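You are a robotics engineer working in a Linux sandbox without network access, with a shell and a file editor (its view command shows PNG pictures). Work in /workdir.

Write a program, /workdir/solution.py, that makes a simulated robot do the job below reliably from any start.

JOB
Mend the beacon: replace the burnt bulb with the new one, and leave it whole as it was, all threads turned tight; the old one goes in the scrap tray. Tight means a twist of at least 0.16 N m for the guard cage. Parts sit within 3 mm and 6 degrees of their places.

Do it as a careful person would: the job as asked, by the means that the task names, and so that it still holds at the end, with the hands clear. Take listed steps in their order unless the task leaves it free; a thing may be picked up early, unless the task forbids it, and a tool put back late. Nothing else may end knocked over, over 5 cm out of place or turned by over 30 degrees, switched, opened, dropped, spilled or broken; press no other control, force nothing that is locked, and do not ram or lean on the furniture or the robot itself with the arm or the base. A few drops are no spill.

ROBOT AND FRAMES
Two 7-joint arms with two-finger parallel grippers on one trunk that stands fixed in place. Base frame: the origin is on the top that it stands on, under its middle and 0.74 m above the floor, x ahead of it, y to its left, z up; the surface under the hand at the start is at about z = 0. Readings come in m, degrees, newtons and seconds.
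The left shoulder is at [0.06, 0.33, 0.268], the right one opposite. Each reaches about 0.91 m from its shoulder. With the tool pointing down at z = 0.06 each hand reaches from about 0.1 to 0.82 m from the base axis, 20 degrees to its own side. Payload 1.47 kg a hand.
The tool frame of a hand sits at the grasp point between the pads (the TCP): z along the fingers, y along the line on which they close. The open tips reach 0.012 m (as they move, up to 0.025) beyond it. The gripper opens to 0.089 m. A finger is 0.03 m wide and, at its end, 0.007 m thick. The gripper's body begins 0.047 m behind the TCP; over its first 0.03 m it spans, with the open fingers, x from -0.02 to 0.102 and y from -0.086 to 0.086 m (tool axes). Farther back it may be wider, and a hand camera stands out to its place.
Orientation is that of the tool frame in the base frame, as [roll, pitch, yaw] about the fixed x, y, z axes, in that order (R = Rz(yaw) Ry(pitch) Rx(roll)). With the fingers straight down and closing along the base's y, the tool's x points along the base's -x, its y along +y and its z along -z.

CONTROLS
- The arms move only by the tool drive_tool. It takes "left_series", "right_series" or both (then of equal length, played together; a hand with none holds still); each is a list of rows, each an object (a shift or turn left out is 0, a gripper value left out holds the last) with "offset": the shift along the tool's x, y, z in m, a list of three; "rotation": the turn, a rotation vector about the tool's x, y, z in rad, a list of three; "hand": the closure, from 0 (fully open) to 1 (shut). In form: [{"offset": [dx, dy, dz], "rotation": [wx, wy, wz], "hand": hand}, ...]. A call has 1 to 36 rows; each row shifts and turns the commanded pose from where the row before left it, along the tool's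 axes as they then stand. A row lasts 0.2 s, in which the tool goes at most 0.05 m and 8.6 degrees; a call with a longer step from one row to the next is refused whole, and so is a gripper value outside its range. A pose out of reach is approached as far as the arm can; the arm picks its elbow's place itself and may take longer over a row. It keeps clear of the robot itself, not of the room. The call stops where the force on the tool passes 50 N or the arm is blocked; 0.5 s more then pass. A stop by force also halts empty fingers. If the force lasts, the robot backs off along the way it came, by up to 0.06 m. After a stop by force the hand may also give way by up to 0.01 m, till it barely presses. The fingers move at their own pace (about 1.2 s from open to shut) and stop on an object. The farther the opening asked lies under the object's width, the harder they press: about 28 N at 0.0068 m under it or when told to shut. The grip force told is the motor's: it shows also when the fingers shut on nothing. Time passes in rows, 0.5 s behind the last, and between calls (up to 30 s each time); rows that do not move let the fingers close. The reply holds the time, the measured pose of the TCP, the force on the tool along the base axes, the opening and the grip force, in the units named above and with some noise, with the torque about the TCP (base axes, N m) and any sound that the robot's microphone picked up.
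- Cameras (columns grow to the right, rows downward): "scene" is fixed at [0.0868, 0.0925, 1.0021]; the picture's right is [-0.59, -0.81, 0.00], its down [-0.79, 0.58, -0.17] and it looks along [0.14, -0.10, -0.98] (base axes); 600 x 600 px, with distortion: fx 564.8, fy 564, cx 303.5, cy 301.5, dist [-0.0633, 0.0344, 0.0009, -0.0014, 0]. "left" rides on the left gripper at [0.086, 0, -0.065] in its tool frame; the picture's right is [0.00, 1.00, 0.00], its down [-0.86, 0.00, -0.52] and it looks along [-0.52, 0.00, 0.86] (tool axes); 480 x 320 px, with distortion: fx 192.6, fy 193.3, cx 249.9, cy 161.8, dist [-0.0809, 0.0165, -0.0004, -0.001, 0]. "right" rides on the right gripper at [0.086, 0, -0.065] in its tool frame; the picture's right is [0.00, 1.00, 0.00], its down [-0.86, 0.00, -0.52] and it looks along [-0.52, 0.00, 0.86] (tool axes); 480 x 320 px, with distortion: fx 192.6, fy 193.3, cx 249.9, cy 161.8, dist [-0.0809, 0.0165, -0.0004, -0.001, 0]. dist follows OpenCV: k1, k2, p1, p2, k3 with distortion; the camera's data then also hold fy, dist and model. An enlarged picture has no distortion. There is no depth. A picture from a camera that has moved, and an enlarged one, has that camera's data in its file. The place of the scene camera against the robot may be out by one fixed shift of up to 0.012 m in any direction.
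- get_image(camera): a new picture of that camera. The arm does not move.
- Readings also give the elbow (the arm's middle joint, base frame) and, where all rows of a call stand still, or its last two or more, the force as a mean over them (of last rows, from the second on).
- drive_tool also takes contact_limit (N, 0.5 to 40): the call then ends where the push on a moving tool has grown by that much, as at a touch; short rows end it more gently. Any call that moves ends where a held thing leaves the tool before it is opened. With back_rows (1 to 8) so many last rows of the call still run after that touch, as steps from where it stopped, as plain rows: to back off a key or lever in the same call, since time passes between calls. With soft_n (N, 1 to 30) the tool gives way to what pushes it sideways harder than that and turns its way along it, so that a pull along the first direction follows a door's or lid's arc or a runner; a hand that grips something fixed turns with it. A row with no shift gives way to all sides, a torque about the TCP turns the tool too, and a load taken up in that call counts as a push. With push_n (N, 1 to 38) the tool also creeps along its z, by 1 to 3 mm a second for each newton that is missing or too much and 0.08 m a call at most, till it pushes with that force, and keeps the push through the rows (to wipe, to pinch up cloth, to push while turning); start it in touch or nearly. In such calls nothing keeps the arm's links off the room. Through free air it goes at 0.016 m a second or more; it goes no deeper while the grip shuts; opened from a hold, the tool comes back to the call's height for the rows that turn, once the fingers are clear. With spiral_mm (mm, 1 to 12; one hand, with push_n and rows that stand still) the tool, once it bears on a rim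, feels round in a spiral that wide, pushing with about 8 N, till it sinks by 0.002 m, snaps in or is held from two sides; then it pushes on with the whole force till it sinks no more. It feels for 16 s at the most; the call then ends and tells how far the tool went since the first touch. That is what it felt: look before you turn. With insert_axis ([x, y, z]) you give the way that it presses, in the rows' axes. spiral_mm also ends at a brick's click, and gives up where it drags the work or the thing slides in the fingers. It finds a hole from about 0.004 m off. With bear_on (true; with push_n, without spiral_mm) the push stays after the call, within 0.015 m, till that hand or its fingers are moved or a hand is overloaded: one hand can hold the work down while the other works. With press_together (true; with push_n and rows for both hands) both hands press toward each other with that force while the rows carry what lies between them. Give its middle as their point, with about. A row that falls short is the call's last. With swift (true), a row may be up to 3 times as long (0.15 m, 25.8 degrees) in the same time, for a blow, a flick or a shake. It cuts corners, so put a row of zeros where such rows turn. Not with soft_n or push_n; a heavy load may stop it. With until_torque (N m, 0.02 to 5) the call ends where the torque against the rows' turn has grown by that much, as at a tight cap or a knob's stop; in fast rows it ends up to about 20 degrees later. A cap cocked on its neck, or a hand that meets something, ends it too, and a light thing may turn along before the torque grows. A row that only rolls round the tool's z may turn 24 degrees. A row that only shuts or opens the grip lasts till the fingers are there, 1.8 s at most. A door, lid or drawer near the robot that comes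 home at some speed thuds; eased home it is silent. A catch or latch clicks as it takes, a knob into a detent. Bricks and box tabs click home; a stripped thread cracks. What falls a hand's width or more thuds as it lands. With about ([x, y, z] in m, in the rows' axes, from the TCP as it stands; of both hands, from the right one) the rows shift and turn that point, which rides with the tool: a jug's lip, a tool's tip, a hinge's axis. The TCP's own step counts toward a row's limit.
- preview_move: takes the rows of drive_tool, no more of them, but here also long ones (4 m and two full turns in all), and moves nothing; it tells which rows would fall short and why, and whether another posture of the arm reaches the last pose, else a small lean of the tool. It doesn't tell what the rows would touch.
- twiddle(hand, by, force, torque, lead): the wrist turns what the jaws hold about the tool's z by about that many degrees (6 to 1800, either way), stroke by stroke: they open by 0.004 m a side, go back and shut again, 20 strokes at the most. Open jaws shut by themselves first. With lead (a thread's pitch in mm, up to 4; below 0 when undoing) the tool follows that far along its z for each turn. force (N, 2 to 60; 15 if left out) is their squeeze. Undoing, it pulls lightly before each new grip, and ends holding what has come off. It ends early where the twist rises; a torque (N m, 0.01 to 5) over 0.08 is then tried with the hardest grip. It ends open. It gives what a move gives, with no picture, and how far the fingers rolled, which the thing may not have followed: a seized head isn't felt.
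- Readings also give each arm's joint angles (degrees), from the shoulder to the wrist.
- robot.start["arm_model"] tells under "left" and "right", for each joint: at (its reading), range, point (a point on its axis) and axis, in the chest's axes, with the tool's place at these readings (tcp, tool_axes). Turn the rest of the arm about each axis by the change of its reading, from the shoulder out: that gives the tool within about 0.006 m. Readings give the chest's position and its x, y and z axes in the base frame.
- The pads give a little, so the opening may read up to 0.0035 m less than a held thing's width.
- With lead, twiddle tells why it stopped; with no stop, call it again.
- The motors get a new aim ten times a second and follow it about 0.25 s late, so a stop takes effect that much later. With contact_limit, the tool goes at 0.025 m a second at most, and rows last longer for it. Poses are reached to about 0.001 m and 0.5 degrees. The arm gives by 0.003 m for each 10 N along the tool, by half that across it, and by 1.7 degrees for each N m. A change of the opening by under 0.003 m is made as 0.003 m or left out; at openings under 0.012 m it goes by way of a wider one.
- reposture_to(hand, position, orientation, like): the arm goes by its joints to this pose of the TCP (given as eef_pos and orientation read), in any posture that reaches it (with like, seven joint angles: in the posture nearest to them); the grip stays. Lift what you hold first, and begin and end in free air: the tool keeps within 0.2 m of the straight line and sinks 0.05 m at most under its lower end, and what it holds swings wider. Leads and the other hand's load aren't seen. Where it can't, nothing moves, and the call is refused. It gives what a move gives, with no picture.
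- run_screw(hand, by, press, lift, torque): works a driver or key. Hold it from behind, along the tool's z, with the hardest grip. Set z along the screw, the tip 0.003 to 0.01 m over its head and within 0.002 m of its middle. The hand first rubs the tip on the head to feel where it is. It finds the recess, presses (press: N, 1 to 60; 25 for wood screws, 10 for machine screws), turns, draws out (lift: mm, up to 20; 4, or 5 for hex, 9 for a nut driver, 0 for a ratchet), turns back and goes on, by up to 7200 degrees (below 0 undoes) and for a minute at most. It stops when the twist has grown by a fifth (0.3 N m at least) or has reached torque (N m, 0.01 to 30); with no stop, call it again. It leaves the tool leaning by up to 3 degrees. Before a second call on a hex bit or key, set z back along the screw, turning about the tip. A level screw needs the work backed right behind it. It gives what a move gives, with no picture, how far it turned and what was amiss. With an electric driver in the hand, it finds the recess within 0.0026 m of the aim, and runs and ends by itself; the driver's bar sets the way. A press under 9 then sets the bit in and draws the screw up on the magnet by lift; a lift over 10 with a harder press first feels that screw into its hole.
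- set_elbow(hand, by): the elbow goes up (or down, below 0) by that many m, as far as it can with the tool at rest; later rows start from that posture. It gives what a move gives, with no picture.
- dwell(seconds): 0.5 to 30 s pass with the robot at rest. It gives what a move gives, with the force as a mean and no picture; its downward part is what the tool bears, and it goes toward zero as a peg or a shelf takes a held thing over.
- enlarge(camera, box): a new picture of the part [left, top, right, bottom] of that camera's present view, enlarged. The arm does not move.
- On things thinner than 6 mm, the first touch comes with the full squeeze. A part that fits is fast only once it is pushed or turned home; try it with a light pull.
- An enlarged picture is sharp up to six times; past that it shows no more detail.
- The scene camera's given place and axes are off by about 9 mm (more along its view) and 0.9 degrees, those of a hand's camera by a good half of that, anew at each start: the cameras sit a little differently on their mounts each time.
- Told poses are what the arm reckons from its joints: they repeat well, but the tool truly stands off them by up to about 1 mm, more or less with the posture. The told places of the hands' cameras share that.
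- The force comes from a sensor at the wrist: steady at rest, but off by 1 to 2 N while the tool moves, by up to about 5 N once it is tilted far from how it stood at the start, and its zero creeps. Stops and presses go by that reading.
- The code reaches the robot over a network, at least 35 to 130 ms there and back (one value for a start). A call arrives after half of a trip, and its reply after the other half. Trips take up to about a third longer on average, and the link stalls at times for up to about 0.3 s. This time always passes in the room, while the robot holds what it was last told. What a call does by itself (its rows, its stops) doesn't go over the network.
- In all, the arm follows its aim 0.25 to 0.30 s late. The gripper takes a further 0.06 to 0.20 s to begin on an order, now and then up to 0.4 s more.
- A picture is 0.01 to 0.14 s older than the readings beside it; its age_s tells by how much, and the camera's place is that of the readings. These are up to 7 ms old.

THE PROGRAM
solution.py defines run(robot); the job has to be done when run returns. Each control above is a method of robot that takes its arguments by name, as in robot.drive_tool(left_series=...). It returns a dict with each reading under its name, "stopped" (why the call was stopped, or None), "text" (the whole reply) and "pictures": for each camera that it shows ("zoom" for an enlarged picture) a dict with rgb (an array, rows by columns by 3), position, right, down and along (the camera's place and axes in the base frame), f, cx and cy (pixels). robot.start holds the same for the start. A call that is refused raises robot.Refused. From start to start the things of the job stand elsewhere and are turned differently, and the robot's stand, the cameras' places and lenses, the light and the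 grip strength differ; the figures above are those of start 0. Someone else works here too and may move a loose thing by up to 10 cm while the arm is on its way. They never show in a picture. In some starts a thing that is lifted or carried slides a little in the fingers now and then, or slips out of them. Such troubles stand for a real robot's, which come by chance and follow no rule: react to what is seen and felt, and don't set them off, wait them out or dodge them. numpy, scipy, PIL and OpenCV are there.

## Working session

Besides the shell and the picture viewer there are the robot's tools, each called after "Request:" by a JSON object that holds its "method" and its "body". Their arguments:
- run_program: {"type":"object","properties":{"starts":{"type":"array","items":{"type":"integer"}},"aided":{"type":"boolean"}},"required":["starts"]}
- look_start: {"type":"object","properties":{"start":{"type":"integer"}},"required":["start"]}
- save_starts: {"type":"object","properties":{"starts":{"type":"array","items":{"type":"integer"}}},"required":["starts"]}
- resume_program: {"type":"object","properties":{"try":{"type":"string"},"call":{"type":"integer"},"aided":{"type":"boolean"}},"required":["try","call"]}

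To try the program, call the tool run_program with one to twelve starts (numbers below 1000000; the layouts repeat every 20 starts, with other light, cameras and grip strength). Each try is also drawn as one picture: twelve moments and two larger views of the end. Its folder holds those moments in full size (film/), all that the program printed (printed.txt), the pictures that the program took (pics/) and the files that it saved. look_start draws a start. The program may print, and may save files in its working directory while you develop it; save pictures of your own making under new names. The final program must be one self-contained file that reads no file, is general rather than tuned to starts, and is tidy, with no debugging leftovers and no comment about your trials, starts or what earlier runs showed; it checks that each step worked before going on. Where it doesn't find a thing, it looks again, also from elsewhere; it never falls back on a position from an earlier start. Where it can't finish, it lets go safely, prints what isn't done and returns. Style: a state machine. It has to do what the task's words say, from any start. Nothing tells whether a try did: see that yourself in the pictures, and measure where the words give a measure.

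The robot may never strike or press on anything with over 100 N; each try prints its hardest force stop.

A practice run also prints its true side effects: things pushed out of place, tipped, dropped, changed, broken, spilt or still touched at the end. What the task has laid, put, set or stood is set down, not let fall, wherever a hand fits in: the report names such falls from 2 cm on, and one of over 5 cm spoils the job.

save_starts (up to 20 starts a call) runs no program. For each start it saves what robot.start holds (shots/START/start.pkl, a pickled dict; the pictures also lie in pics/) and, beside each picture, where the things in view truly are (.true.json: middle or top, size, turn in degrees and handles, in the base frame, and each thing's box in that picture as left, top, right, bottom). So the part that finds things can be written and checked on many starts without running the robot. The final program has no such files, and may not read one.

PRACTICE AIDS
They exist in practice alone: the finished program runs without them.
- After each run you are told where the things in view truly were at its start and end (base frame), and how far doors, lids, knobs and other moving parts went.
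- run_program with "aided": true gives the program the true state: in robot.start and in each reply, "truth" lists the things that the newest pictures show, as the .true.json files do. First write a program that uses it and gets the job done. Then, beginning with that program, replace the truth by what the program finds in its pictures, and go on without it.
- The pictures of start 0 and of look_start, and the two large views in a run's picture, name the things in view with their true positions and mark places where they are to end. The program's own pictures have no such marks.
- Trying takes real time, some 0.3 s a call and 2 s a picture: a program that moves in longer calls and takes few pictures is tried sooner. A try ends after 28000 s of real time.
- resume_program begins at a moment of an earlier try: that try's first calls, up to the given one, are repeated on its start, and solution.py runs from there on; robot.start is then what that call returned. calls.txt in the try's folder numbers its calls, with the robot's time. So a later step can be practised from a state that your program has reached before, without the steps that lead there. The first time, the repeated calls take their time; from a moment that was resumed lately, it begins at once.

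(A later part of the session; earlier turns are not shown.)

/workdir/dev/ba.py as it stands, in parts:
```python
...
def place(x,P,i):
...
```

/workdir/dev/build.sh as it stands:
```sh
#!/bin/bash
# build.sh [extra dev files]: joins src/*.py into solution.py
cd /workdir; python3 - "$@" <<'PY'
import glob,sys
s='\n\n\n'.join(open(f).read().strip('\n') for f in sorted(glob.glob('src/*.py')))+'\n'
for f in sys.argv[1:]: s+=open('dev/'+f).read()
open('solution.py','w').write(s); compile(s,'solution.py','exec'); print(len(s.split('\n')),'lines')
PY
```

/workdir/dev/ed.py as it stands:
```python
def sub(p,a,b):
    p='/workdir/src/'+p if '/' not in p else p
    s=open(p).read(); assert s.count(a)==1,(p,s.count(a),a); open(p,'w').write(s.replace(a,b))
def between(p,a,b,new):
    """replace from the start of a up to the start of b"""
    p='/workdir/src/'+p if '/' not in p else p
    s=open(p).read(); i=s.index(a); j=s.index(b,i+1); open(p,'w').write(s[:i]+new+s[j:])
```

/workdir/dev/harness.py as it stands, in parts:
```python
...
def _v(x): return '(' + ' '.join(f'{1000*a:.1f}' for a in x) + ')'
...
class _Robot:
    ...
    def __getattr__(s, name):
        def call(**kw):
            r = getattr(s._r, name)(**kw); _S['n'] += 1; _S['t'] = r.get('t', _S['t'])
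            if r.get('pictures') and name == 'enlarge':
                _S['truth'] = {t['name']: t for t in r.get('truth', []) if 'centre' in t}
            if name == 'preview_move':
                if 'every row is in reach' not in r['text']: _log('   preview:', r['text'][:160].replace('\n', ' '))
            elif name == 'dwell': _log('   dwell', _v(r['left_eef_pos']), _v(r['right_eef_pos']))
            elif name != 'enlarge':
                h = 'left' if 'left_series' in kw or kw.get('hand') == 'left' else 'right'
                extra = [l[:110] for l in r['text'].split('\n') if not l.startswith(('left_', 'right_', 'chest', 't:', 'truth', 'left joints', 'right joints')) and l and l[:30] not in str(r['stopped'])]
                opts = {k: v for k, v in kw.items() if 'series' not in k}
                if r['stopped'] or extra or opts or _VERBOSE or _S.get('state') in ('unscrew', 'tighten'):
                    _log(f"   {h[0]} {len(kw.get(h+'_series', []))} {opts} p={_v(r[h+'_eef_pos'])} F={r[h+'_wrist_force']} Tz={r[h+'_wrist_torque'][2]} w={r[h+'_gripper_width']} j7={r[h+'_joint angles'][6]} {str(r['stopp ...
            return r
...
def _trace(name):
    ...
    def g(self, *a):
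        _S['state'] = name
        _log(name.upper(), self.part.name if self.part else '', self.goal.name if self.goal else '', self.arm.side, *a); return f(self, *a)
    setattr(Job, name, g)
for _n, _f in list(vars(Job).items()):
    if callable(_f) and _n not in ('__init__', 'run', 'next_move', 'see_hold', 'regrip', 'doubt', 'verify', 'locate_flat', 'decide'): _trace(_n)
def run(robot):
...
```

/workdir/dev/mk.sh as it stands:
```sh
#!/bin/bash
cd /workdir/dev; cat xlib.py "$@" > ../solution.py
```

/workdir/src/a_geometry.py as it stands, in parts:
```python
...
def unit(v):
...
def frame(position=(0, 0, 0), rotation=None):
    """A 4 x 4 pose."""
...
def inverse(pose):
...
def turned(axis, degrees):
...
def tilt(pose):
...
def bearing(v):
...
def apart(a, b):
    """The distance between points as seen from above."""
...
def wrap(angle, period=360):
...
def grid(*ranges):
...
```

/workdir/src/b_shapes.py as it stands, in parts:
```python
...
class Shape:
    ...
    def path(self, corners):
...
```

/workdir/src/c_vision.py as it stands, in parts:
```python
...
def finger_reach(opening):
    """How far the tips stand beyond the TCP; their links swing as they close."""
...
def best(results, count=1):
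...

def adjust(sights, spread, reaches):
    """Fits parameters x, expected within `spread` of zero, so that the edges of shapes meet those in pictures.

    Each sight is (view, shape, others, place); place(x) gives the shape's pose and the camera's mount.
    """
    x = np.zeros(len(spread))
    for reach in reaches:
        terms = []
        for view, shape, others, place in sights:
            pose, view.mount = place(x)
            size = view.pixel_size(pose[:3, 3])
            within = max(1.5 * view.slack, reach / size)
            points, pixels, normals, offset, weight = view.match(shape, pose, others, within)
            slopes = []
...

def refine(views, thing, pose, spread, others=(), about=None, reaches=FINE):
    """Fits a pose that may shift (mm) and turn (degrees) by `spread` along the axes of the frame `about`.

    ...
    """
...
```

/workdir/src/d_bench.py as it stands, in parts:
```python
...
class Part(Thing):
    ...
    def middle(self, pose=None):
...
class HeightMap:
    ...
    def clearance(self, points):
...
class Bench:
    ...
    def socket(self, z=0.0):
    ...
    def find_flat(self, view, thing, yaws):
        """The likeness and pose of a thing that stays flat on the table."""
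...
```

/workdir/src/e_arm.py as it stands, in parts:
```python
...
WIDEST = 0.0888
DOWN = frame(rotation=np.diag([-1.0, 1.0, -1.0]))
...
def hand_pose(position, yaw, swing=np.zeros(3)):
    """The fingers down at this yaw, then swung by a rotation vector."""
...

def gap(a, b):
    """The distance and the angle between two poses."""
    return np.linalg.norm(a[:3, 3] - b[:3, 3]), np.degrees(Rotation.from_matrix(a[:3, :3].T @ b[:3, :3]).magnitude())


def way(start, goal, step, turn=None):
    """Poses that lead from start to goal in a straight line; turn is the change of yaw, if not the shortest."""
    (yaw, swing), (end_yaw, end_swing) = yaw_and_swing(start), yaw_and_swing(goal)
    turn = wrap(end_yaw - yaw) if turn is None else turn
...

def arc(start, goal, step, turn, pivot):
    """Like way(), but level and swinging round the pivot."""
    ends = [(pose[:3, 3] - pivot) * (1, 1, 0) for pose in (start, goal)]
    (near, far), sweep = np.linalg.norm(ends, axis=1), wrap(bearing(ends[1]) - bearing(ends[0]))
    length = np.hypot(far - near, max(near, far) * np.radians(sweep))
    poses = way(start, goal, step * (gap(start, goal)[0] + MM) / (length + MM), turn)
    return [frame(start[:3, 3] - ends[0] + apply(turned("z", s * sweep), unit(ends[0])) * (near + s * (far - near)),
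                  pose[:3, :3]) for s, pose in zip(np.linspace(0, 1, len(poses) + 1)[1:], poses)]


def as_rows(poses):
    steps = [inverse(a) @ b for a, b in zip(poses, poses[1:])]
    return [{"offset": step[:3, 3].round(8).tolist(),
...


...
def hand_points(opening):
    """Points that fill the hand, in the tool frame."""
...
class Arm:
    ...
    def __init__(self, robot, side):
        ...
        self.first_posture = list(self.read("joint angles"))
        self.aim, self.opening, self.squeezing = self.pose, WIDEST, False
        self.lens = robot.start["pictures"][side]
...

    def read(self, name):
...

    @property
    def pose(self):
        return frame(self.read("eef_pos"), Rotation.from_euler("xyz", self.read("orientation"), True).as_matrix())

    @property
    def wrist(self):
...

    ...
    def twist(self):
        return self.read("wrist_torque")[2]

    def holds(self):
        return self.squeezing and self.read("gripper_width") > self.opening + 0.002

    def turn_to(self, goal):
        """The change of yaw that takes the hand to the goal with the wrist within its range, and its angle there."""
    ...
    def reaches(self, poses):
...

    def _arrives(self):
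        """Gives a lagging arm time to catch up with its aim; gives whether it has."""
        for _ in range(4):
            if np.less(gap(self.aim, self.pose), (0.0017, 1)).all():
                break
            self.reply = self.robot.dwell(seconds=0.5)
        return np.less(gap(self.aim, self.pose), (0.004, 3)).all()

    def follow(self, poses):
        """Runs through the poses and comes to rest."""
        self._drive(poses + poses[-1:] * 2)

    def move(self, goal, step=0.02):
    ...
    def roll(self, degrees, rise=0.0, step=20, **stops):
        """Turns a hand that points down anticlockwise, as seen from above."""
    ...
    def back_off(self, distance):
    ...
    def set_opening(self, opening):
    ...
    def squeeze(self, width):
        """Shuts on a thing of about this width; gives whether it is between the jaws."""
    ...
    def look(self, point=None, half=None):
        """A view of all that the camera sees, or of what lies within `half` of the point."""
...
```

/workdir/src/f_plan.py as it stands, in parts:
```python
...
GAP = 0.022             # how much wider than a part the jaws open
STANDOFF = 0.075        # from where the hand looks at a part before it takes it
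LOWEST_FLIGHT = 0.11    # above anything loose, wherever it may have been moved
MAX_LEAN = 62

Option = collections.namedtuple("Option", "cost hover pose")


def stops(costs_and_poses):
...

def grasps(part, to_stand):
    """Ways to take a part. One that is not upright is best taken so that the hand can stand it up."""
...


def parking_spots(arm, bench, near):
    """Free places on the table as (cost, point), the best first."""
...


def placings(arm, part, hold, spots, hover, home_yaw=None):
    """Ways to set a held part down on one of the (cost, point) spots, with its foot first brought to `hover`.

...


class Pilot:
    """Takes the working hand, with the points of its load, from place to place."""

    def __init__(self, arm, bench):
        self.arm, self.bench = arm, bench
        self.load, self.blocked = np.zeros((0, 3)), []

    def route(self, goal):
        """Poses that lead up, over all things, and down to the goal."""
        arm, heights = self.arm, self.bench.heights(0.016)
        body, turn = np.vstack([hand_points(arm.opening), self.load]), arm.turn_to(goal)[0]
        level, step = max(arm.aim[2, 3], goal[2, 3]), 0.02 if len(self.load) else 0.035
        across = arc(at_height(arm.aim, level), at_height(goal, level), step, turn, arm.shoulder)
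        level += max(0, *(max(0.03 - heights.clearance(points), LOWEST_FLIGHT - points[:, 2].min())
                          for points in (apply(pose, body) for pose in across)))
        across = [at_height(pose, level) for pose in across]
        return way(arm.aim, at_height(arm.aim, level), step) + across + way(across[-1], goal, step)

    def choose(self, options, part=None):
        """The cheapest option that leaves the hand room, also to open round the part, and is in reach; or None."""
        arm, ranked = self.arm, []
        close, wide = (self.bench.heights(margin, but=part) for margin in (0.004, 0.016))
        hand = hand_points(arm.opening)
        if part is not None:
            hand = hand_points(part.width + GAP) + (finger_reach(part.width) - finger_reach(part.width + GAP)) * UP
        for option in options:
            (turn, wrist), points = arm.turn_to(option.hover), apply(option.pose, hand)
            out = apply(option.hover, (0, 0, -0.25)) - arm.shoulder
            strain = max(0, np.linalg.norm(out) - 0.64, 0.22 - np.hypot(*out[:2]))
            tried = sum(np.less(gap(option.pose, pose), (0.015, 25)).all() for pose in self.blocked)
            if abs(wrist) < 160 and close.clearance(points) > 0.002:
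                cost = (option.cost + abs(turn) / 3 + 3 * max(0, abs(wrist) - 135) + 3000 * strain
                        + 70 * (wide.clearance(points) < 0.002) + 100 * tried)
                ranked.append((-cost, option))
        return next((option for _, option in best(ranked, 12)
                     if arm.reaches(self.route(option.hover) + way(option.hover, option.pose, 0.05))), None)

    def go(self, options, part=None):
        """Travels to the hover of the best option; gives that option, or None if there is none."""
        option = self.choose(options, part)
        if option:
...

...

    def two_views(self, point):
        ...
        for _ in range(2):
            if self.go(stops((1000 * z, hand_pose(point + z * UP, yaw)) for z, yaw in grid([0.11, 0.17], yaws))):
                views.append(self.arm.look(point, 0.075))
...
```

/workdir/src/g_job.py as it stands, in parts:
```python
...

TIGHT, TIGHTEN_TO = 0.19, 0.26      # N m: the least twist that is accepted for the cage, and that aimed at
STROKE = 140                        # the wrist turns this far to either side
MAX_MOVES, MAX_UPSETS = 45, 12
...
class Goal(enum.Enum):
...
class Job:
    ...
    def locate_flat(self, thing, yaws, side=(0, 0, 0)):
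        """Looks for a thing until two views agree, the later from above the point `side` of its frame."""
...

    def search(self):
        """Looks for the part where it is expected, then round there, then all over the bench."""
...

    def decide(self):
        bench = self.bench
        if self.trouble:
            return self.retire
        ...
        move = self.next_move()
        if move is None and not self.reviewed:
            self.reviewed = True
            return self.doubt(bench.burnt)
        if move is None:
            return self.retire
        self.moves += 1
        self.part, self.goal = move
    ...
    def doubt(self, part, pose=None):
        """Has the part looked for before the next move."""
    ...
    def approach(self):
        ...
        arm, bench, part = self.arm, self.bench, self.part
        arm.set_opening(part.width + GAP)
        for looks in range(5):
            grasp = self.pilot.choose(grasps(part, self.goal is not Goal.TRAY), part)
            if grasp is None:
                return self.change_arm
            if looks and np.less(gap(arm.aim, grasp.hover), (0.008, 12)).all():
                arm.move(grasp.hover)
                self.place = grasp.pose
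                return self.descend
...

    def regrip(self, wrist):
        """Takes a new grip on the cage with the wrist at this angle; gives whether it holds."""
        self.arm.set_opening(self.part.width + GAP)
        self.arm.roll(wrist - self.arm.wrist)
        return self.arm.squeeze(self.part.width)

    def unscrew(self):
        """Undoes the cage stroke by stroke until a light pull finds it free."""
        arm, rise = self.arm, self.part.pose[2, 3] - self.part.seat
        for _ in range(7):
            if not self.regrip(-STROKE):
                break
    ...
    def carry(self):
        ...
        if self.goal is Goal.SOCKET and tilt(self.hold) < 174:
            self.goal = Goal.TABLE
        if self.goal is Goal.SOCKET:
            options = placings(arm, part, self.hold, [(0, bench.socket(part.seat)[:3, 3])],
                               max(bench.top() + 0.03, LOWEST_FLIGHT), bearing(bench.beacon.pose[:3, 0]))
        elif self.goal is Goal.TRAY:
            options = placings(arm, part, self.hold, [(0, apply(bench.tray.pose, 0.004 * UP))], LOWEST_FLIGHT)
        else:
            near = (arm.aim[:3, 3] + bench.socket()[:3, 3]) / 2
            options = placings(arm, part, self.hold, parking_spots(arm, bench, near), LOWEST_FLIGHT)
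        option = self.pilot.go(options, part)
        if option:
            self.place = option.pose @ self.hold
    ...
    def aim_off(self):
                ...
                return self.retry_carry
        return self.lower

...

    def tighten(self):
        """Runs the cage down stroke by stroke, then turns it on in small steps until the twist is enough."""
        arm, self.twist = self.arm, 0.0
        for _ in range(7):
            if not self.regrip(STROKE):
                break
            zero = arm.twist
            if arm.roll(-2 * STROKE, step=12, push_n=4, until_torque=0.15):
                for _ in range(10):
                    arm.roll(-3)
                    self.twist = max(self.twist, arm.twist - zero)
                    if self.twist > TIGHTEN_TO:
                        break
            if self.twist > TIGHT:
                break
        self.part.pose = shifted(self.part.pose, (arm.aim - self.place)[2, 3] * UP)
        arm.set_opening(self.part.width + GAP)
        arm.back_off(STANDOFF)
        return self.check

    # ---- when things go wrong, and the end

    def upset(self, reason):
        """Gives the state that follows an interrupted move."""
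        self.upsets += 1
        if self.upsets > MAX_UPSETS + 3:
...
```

```bash
cd /workdir; cat > /tmp/e.py <<'E'
import sys; sys.path.insert(0,'/workdir/dev')
from ed import *
# ---- arm
between('e_arm.py','def arc(','def as_rows','''def arc(start, goal, step, turn, pivot):
    """Like way(), but swinging round the pivot as seen from above."""
    ends = [(pose[:3, 3] - pivot) * (1, 1, 0) for pose in (start, goal)]
    (near, far), sweep = np.linalg.norm(ends, axis=1), wrap(bearing(ends[1]) - bearing(ends[0]))
    length = np.linalg.norm([far - near, max(near, far) * np.radians(sweep), (goal - start)[2, 3]])
    poses = way(start, goal, step * (gap(start, goal)[0] + MM) / (length + MM), turn)
    for s, pose in zip(np.linspace(0, 1, len(poses) + 1)[1:], poses):
        pose[:2, 3] = (pivot + apply(turned("z", s * sweep), unit(ends[0])) * (near + s * (far - near)))[:2]
    return poses


''')
sub('e_arm.py','''def gap(a, b):
    """The distance and the angle between two poses."""
    return np.linalg.norm(a[:3, 3] - b[:3, 3]), np.degrees(Rotation.from_matrix(a[:3, :3].T @ b[:3, :3]).magnitude())
''','''def gap(a, b):
    """The distance and the angle between two poses."""
    return np.linalg.norm(a[:3, 3] - b[:3, 3]), np.degrees(Rotation.from_matrix(a[:3, :3].T @ b[:3, :3]).magnitude())


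def within(a, b, distance, degrees):
    return np.less(gap(a, b), (distance, degrees)).all()
''')
between('e_arm.py','    def _arrives','    def follow','''    def _arrives(self):
        """Gives a lagging arm time to catch up with its aim; gives whether it has."""
        for _ in range(5):
            before = self.pose
            if within(self.aim, before, 0.0015, 0.8):
                return True
            self.reply = self.robot.dwell(seconds=0.5)
            if within(before, self.pose, 0.0004, 0.2):
                break
        return False

''')
sub('e_arm.py','''    def holds(self):''','''    @property
    def elbow_height(self):
        return self.read("elbow")[2] - self.shoulder[2]

    def holds(self):''')
# ---- plan
between('f_plan.py','def grasps(','def parking_spots','''def closeups(point, yaws=range(0, 360, 20)):
    """Poses from which the camera has a close view of the point."""
    return stops((1000 * z, hand_pose(point + z * UP, yaw)) for z, yaw in grid([0.11, 0.17], yaws))


def grasps(part, where, to_stand):
    """Ways to take a part that is at the pose `where`. One that lies is best taken so that it can be stood up."""
    if tilt(where) < 35:
        spins, swings, lifts = range(90, 450, 60 if part.sides else 20), [0], [0]
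    else:
        spins, swings, lifts = bearing(where[2]) + np.array([0, 180]), range(-90, 91, 15), between(0, 0.012, 0.003)
    options = []
    for spin, swing, lift in grid(spins, swings, lifts):
        height = part.floor + 0.012 * np.cos(np.radians(swing)) + 0.015 * abs(np.sin(np.radians(swing)))
        pinch = where @ turned("z", spin) @ frame(height * UP) @ DOWN @ turned("y", swing)
        pose = shifted(pinch @ frame((0, 0, 0.012 - finger_reach(part.width))), lift * UP)
        lean = 180 - tilt(pose)
        if lean < MAX_LEAN:
            hand = apply(inverse(where) @ pose, hand_points(part.width))
            awkward = to_stand and (abs(swing) > MAX_LEAN or hand[:, 2].min() < 0.006)
            cost = lean + abs(swing) * to_stand + 8000 * lift + 500 * awkward
            options.append(Option(cost, pose @ frame((0, 0, -STANDOFF)), pose))
    return options


''')
between('f_plan.py','def placings(','    def go(','''class Pilot:
    """Takes the working hand, with the points of its load, from place to place."""

    def __init__(self, arm, bench):
        self.arm, self.bench = arm, bench
        self.load, self.blocked = np.zeros((0, 3)), []

    def route(self, goal):
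        """Poses that lead up, over all things, and down to the goal."""
        arm, heights = self.arm, self.bench.heights(0.016)
        body, step = np.vstack([hand_points(arm.opening), self.load]), 0.02 if len(self.load) else 0.03
        across = [arm.aim] + arc(arm.aim, goal, step, arm.turn_to(goal)[0], arm.shoulder)
        needed = np.array([max(0, 0.03 - heights.clearance(points), LOWEST_FLIGHT - points[:, 2].min())
                           for points in (apply(pose, body) for pose in across)])
        rows = np.arange(len(across))
        across = [shifted(pose, (needed - 0.3 * step * np.abs(rows - row)).max() * UP)
                  for row, pose in enumerate(across)]
        return way(arm.aim, across[0], step) + across[1:] + way(across[-1], goal, step)

    def appraiser(self, part):
        """A function that gives an option's full cost: infinite where the hand has no room to open round the part."""
        arm, hand = self.arm, hand_points(self.arm.opening)
        close, wide = (self.bench.heights(margin, but=part) for margin in (0.004, 0.016))
        if part is not None:
            hand = hand_points(part.width + GAP) + (finger_reach(part.width) - finger_reach(part.width + GAP)) * UP

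        def appraise(option):
            (turn, wrist), points = arm.turn_to(option.hover), apply(option.pose, hand)
            if abs(wrist) > 160 or close.clearance(points) < 0.002:
                return np.inf
            out = apply(option.hover, (0, 0, -0.25)) - arm.shoulder
            strain = max(0, np.linalg.norm(out) - 0.64, 0.22 - np.hypot(*out[:2]))
            tried = sum(within(option.pose, pose, 0.015, 25) for pose in self.blocked)
            return (option.cost + abs(turn) / 3 + 3 * max(0, abs(wrist) - 115) + 3000 * strain
                    + 70 * (wide.clearance(points) < 0.002) + 100 * tried)

        return appraise

    def placings(self, part, hold, spots, hover, home_yaw=None):
        """Ways to set a held part down on one of the (cost, point) spots, with its foot first brought to `hover`.

        It is stood up if the hold allows, else laid where a better hold can be had. With home_yaw it goes back as
        it was.
        """
        swing, appraise, options = np.degrees(np.arctan2(hold[0, 2], -hold[2, 2])), self.appraiser(part), []
        for lying in (False, True):
            lean = swing - np.copysign(part.lying, swing) if lying else swing
            hand = DOWN @ turned("y", lean if abs(lean) > 2 else 0)
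            yaw = 0 if home_yaw is None else home_yaw - bearing((hand @ hold)[:3, 0])
            for spin in range(-180, 180, 30 if home_yaw is None else 60) if abs(lean) < MAX_LEAN else []:
                pose = turned("z", yaw + spin) @ hand
                base = np.r_[part.middle(pose @ hold)[:2], part.points(pose @ hold)[:, 2].min()]
                pose = shifted(pose, -base if lying else -(pose @ hold)[:3, 3])
                next_grasps = sorted(grasps(part, pose @ hold, True), key=lambda grasp: grasp.cost)[:12] if lying else []
                for cost, spot in spots:
                    if lying:
                        cost += 400 + min([1500] + [appraise(grasp.shifted(spot)) for grasp in next_grasps])
                    elif home_yaw is not None and not part.sides:
                        cost += abs(spin)
                    options.append(Option(cost, shifted(pose, (hover - spot[2]) * UP), pose).shifted(spot))
        return options

    def choose(self, options, part=None):
        """The cheapest option that leaves the hand room and is in reach; or None."""
        appraise = self.appraiser(part)
        for score, option in best([(-appraise(option), option) for option in options], 12):
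            if score > -np.inf and self.arm.reaches(self.route(option.hover) + way(option.hover, option.pose, 0.05)):
                return option
        return None

''')
sub('f_plan.py','''Option = collections.namedtuple("Option", "cost hover pose")
''','''
class Option(collections.namedtuple("Option", "cost hover pose")):
    """A pose for the hand, with the hover from which it is reached in a straight line."""

    def shifted(self, shift):
        return Option(self.cost, shifted(self.hover, shift), shifted(self.pose, shift))
''')
sub('f_plan.py','''self.go(stops((1000 * z, hand_pose(point + z * UP, yaw)) for z, yaw in grid([0.11, 0.17], yaws)))''','self.go(closeups(point, yaws))')
# ---- job
sub('g_job.py','''TIGHT, TIGHTEN_TO = 0.19, 0.26      # N m: the least twist that is accepted for the cage, and that aimed at
STROKE = 140                        # the wrist turns this far to either side''','''TIGHT, TIGHTEN_TO = 0.2, 0.28       # N m: the least twist that is accepted for the cage, and that aimed at
STROKE, MAX_STROKES = 112, 9        # the wrist turns this far to either side''')
sub('g_job.py','''        if move is None and not self.reviewed:
            self.reviewed = True
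            return self.doubt(bench.burnt)
        if move is None:
            return self.retire
''','''        if move is None:
            return self.retire if self.reviewed else self.review
''')
sub('g_job.py','''    def decide(self):
        bench = self.bench
''','''    def decide(self):
''')
sub('g_job.py','''    def search(self):''','''    def tray_stayed(self):
        """Looks whether the tray below the hand is where it was; if not, it is found again."""
        tray = self.bench.tray
        likeness, pose = self.bench.find_flat(self.arm.look(), tray, range(0, 180, 6))
        stayed = likeness > LIKELY and apart(pose[:3, 3], tray.pose[:3, 3]) < 0.015
        if not stayed:
            self.locate_flat(tray, range(0, 180, 6))
        return stayed

    def search(self):''')
between('g_job.py','''        elif self.goal is Goal.TRAY:
            likeness, pose = bench.find_flat''','        return self.lower','''        elif self.goal is Goal.TRAY and not self.tray_stayed():
            return self.retry_carry
''')
sub('g_job.py','''        arm.set_opening(part.width + GAP)
        for looks in range(5):
            grasp = self.pilot.choose(grasps(part, self.goal is not Goal.TRAY), part)
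            if grasp is None:
                return self.change_arm
            if looks and np.less(gap(arm.aim, grasp.hover), (0.008, 12)).all():''','''        arm.set_opening(part.width + GAP)
        if self.goal is Goal.TRAY and not self.pilot.choose(closeups(bench.tray.pose[:3, 3] + 0.05 * UP)):
            return self.change_arm
        for looks in range(5):
            grasp = self.pilot.choose(grasps(part, part.pose, self.goal is not Goal.TRAY), part)
            if grasp is None:
                return self.change_arm
            if looks and within(arm.aim, grasp.hover, 0.008, 12):''')
between('g_job.py','    def regrip','    def unscrew','''    def regrip(self, wrist):
        """Takes a new grip on the cage, at the same height, with the wrist at this angle; gives whether it holds."""
        arm, height = self.arm, self.arm.pose[2, 3]
        arm.set_opening(self.part.width + GAP)
        arm.roll(wrist - arm.wrist, height - arm.pose[2, 3])
        arm.tare()
        return arm.squeeze(self.part.width)

''')
sub('g_job.py','''        for _ in range(7):
            if not self.regrip(-STROKE):''','''        for _ in range(MAX_STROKES):
            if not self.regrip(-STROKE):''')
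between('g_job.py','    def tighten','    # ---- when things','''    def tighten(self):
        """Runs the cage down stroke by stroke, then turns it on in small steps until the twist is enough."""
        arm, self.twist = self.arm, 0.0
        for _ in range(MAX_STROKES):
            if self.twist > TIGHT or not self.regrip(STROKE):
                break
            if arm.roll(-2 * STROKE, step=12, push_n=4, until_torque=0.12):
                for _ in range(20):
                    arm.roll(-4 if self.twist < TIGHT else -2)
                    self.twist = arm.twist
                    if self.twist > TIGHTEN_TO:
                        break
        self.part.pose = shifted(self.part.pose, (arm.pose - self.place)[2, 3] * UP)
        arm.set_opening(self.part.width + GAP)
        arm.back_off(STANDOFF)
        return self.check

    def review(self):
        """Looks once more whether the burnt bulb is in the tray."""
        self.part, self.reviewed = self.bench.burnt, True
        if self.pilot.go(closeups(self.part.middle())) and self.tray_stayed():
            return self.check
        return self.doubt(self.part)

''')
sub('e_arm.py','''        return self.read("wrist_torque")[2]
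''','''        return self.read("wrist_torque")[2] - self.twist_zero

    def tare(self):
        self.twist_zero += self.twist
''')
sub('e_arm.py','self.aim, self.opening, self.squeezing = self.pose, WIDEST, False','self.aim, self.opening, self.squeezing, self.twist_zero = self.pose, WIDEST, False, 0.0')
s=open('src/g_job.py').read()
s=s.replace('''            options = placings(arm, part, self.hold, [(0, bench.socket(part.seat)[:3, 3])],
                               max(bench.top() + 0.03, LOWEST_FLIGHT), bearing(bench.beacon.pose[:3, 0]))
        elif self.goal is Goal.TRAY:
            options = placings(arm, part, self.hold, [(0, apply(bench.tray.pose, 0.004 * UP))], LOWEST_FLIGHT)
        else:
            near = (arm.aim[:3, 3] + bench.socket()[:3, 3]) / 2
            options = placings(arm, part, self.hold, parking_spots(arm, bench, near), LOWEST_FLIGHT)
        option = self.pilot.go(options, part)
''','''            spots = [(0, bench.socket(part.seat)[:3, 3])]
            hover, home_yaw = max(bench.top() + 0.03, hover), bearing(bench.beacon.pose[:3, 0])
        elif self.goal is Goal.TRAY:
            spots = [(0, apply(bench.tray.pose, 0.004 * UP))]
        else:
            spots = parking_spots(arm, bench, (arm.aim[:3, 3] + bench.socket()[:3, 3]) / 2)
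        option = self.pilot.go(self.pilot.placings(part, self.hold, spots, hover, home_yaw), part)
''').replace('''            self.goal = Goal.TABLE
        if self.goal is Goal.SOCKET:
            spots''','''            self.goal = Goal.TABLE
        hover, home_yaw = LOWEST_FLIGHT, None
        if self.goal is Goal.SOCKET:
            spots''')
open('src/g_job.py','w').write(s)
sub('/workdir/dev/harness.py',"self.arm.side, *a); return","self.arm.side, 'elbow', _v(self.arm.read('elbow')), *a); return")
sub('/workdir/dev/harness.py',"j7={r[h+'_joint angles'][6]}","j7={r[h+'_joint angles'][6]} e={r[h+'_elbow'][2]:.2f}")
sub('/workdir/dev/harness.py',"'locate_flat', 'decide'","'locate_flat', 'decide', 'tray_stayed'")
E
python3 /tmp/e.py && dev/build.sh harness.py; grep -n "within" src/*.py
```

```text
1664 lines
src/c_vision.py:202:    """Fits parameters x, expected within `spread` of zero, so that the edges of shapes meet those in pictures.
src/c_vision.py:212:            within = max(1.5 * view.slack, reach / size)
src/c_vision.py:213:            points, pixels, normals, offset, weight = view.match(shape, pose, others, within)
src/c_vision.py:220:            terms.append(np.c_[np.transpose(slopes), offset, weight / noise ** 2, np.full(len(offset), within)])
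src/c_vision.py:222:        slopes, (offset, weight, within) = terms[:, :-3], terms[:, -3:].T
src/c_vision.py:225:            robust = weight / (1 + (2.5 * (offset - slopes @ step) / within) ** 2)
src/e_arm.py:29:def within(a, b, distance, degrees):
src/e_arm.py:106:        """The change of yaw that takes the hand to the goal with the wrist within its range, and its angle there."""
src/e_arm.py:142:            if within(self.aim, before, 0.0015, 0.8):
src/e_arm.py:145:            if within(before, self.pose, 0.0004, 0.2):
src/e_arm.py:190:        """A view of all that the camera sees, or of what lies within `half` of the point."""
src/f_plan.py:97:            tried = sum(within(option.pose, pose, 0.015, 25) for pose in self.blocked)
src/g_job.py:194:            if looks and within(arm.aim, grasp.hover, 0.008, 12):
```

```bash
cd /workdir; python3 - <<'E'
import re
s=open('src/c_vision.py').read()
i=s.index('def adjust'); j=s.index('def refine')
b=s[i:j]; head,body=b.split('    x = np.zeros',1)
s=s[:i]+head+'    x = np.zeros'+body.replace('within','window')+s[j:]
open('src/c_vision.py','w').write(s)
E
dev/build.sh harness.py; nproc
```

```text
1664 lines
2
```

Request:
{"method": "run_program", "body": {"starts": [13,14,15,16], "aided": true}}

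```text
start 13: the program ran to its end; ended at 512 s after 290 calls; force stops 0; side effects: none; picture: runs/020_start13/film.png
truly, at the start (base frame, m): bulb middle [0.208, 0.238, 0.029], turned 135.0 degrees; beacon dome middle [0.34, 0.05, 0.095], turned -90.0 degrees; guard cage middle [0.34, 0.05, 0.106], turned -90.0 degrees; scrap tray top [0.35, -0.18, 0.004], turned -90.0 degrees; scrap tray middle [0.35, -0.18, 0.015], turned -90.0 degrees; leaflet middle [0.648, 0.019, 0.133], turned -105.0 degrees
truly, at the end (base frame, m): bulb middle [0.341, 0.05, 0.087], turned 151.0 degrees; beacon dome middle [0.34, 0.049, 0.095], turned -91.0 degrees; guard cage middle [0.34, 0.05, 0.106], turned -27.0 degrees; burnt bulb middle [0.351, -0.18, 0.033], turned -90.0 degrees; scrap tray top [0.35, -0.18, 0.004], turned -90.0 degrees; box of beacon domes middle [0.73, 0.65, 0.05], turned -87.0 degrees
The beacon is mended; the cage was turned to 0.29 N m.

start 14: the program ran to its end; ended at 767 s after 506 calls; force stops 0; side effects: none; picture: runs/020_start14/film.png
truly, at the start (base frame, m): bulb middle [0.171, 0.014, 0.029], turned -13.0 degrees; beacon dome middle [0.29, 0.1, 0.095], turned -90.0 degrees; guard cage middle [0.29, 0.1, 0.106], turned -90.0 degrees; scrap tray top [0.3, -0.13, 0.004], turned -90.0 degrees; scrap tray middle [0.3, -0.13, 0.015], turned -90.0 degrees; leaflet middle [0.537, 0.235, 0.133], turned -110.0 degrees
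truly, at the end (base frame, m): bulb middle [0.29, 0.1, 0.087], turned -89.0 degrees; holding collar middle [0.292, 0.1, 0.075], turned -89.0 degrees; beacon dome middle [0.486, -0.103, 0.037], turned -97.0 degrees; guard cage middle [0.339, 0.3, 0.048], turned -41.0 degrees; burnt bulb middle [0.301, -0.131, 0.033], turned -90.0 degrees; scrap tray top [0.3, -0.13, 0.004], turned -90.0 degrees; box of beacon domes middle [0.68, 0.7, 0.05], turned -87.0 degrees; box of spare seals middle [0.695, -0.535, 0.03], turned -86.0 degrees
Stopped, as neither hand can reach the dome. Not done: fit the dome, fit the guard cage, tighten the cage.

start 15: the program ran to its end; ended at 499 s after 269 calls; force stops 0; side effects: none; picture: runs/020_start15/film.png
truly, at the start (base frame, m): bulb middle [0.418, 0.215, 0.029], turned -29.0 degrees; beacon dome middle [0.34, 0.0, 0.095], turned -90.0 degrees; guard cage middle [0.34, 0.0, 0.106], turned -90.0 degrees; scrap tray top [0.35, -0.23, 0.004], turned -90.0 degrees; scrap tray middle [0.35, -0.23, 0.015], turned -90.0 degrees
truly, at the end (base frame, m): bulb middle [0.34, -0.001, 0.087], turned -30.0 degrees; beacon dome middle [0.339, 0.0, 0.095], turned -90.0 degrees; guard cage middle [0.34, 0.0, 0.106], turned -90.0 degrees; burnt bulb middle [0.351, -0.231, 0.033], turned -90.0 degrees; scrap tray top [0.35, -0.23, 0.004], turned -90.0 degrees; box of beacon domes middle [0.73, 0.6, 0.05], turned -87.0 degrees
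The beacon is mended; the cage was turned to 0.29 N m.

start 16: the program ran to its end; ended at 500 s after 280 calls; force stops 0; side effects: none; picture: runs/020_start16/film.png
truly, at the start (base frame, m): bulb middle [0.173, 0.122, 0.029], turned 135.0 degrees; beacon dome middle [0.29, 0.1, 0.095], turned -90.0 degrees; guard cage middle [0.29, 0.1, 0.106], turned -90.0 degrees; scrap tray top [0.3, -0.13, 0.004], turned -90.0 degrees; scrap tray middle [0.3, -0.13, 0.015], turned -90.0 degrees; leaflet middle [0.604, 0.163, 0.133], turned -82.0 degrees
truly, at the end (base frame, m): bulb middle [0.289, 0.1, 0.087], turned 151.0 degrees; beacon dome middle [0.291, 0.1, 0.095], turned -91.0 degrees; guard cage middle [0.29, 0.1, 0.106], turned -26.0 degrees; burnt bulb middle [0.298, -0.131, 0.033], turned -90.0 degrees; scrap tray top [0.3, -0.13, 0.004], turned -90.0 degrees; box of beacon domes middle [0.68, 0.7, 0.05], turned -87.0 degrees; box of spare seals middle [0.695, -0.535, 0.03], turned -86.0 degrees
The beacon is mended; the cage was turned to 0.29 N m.
```

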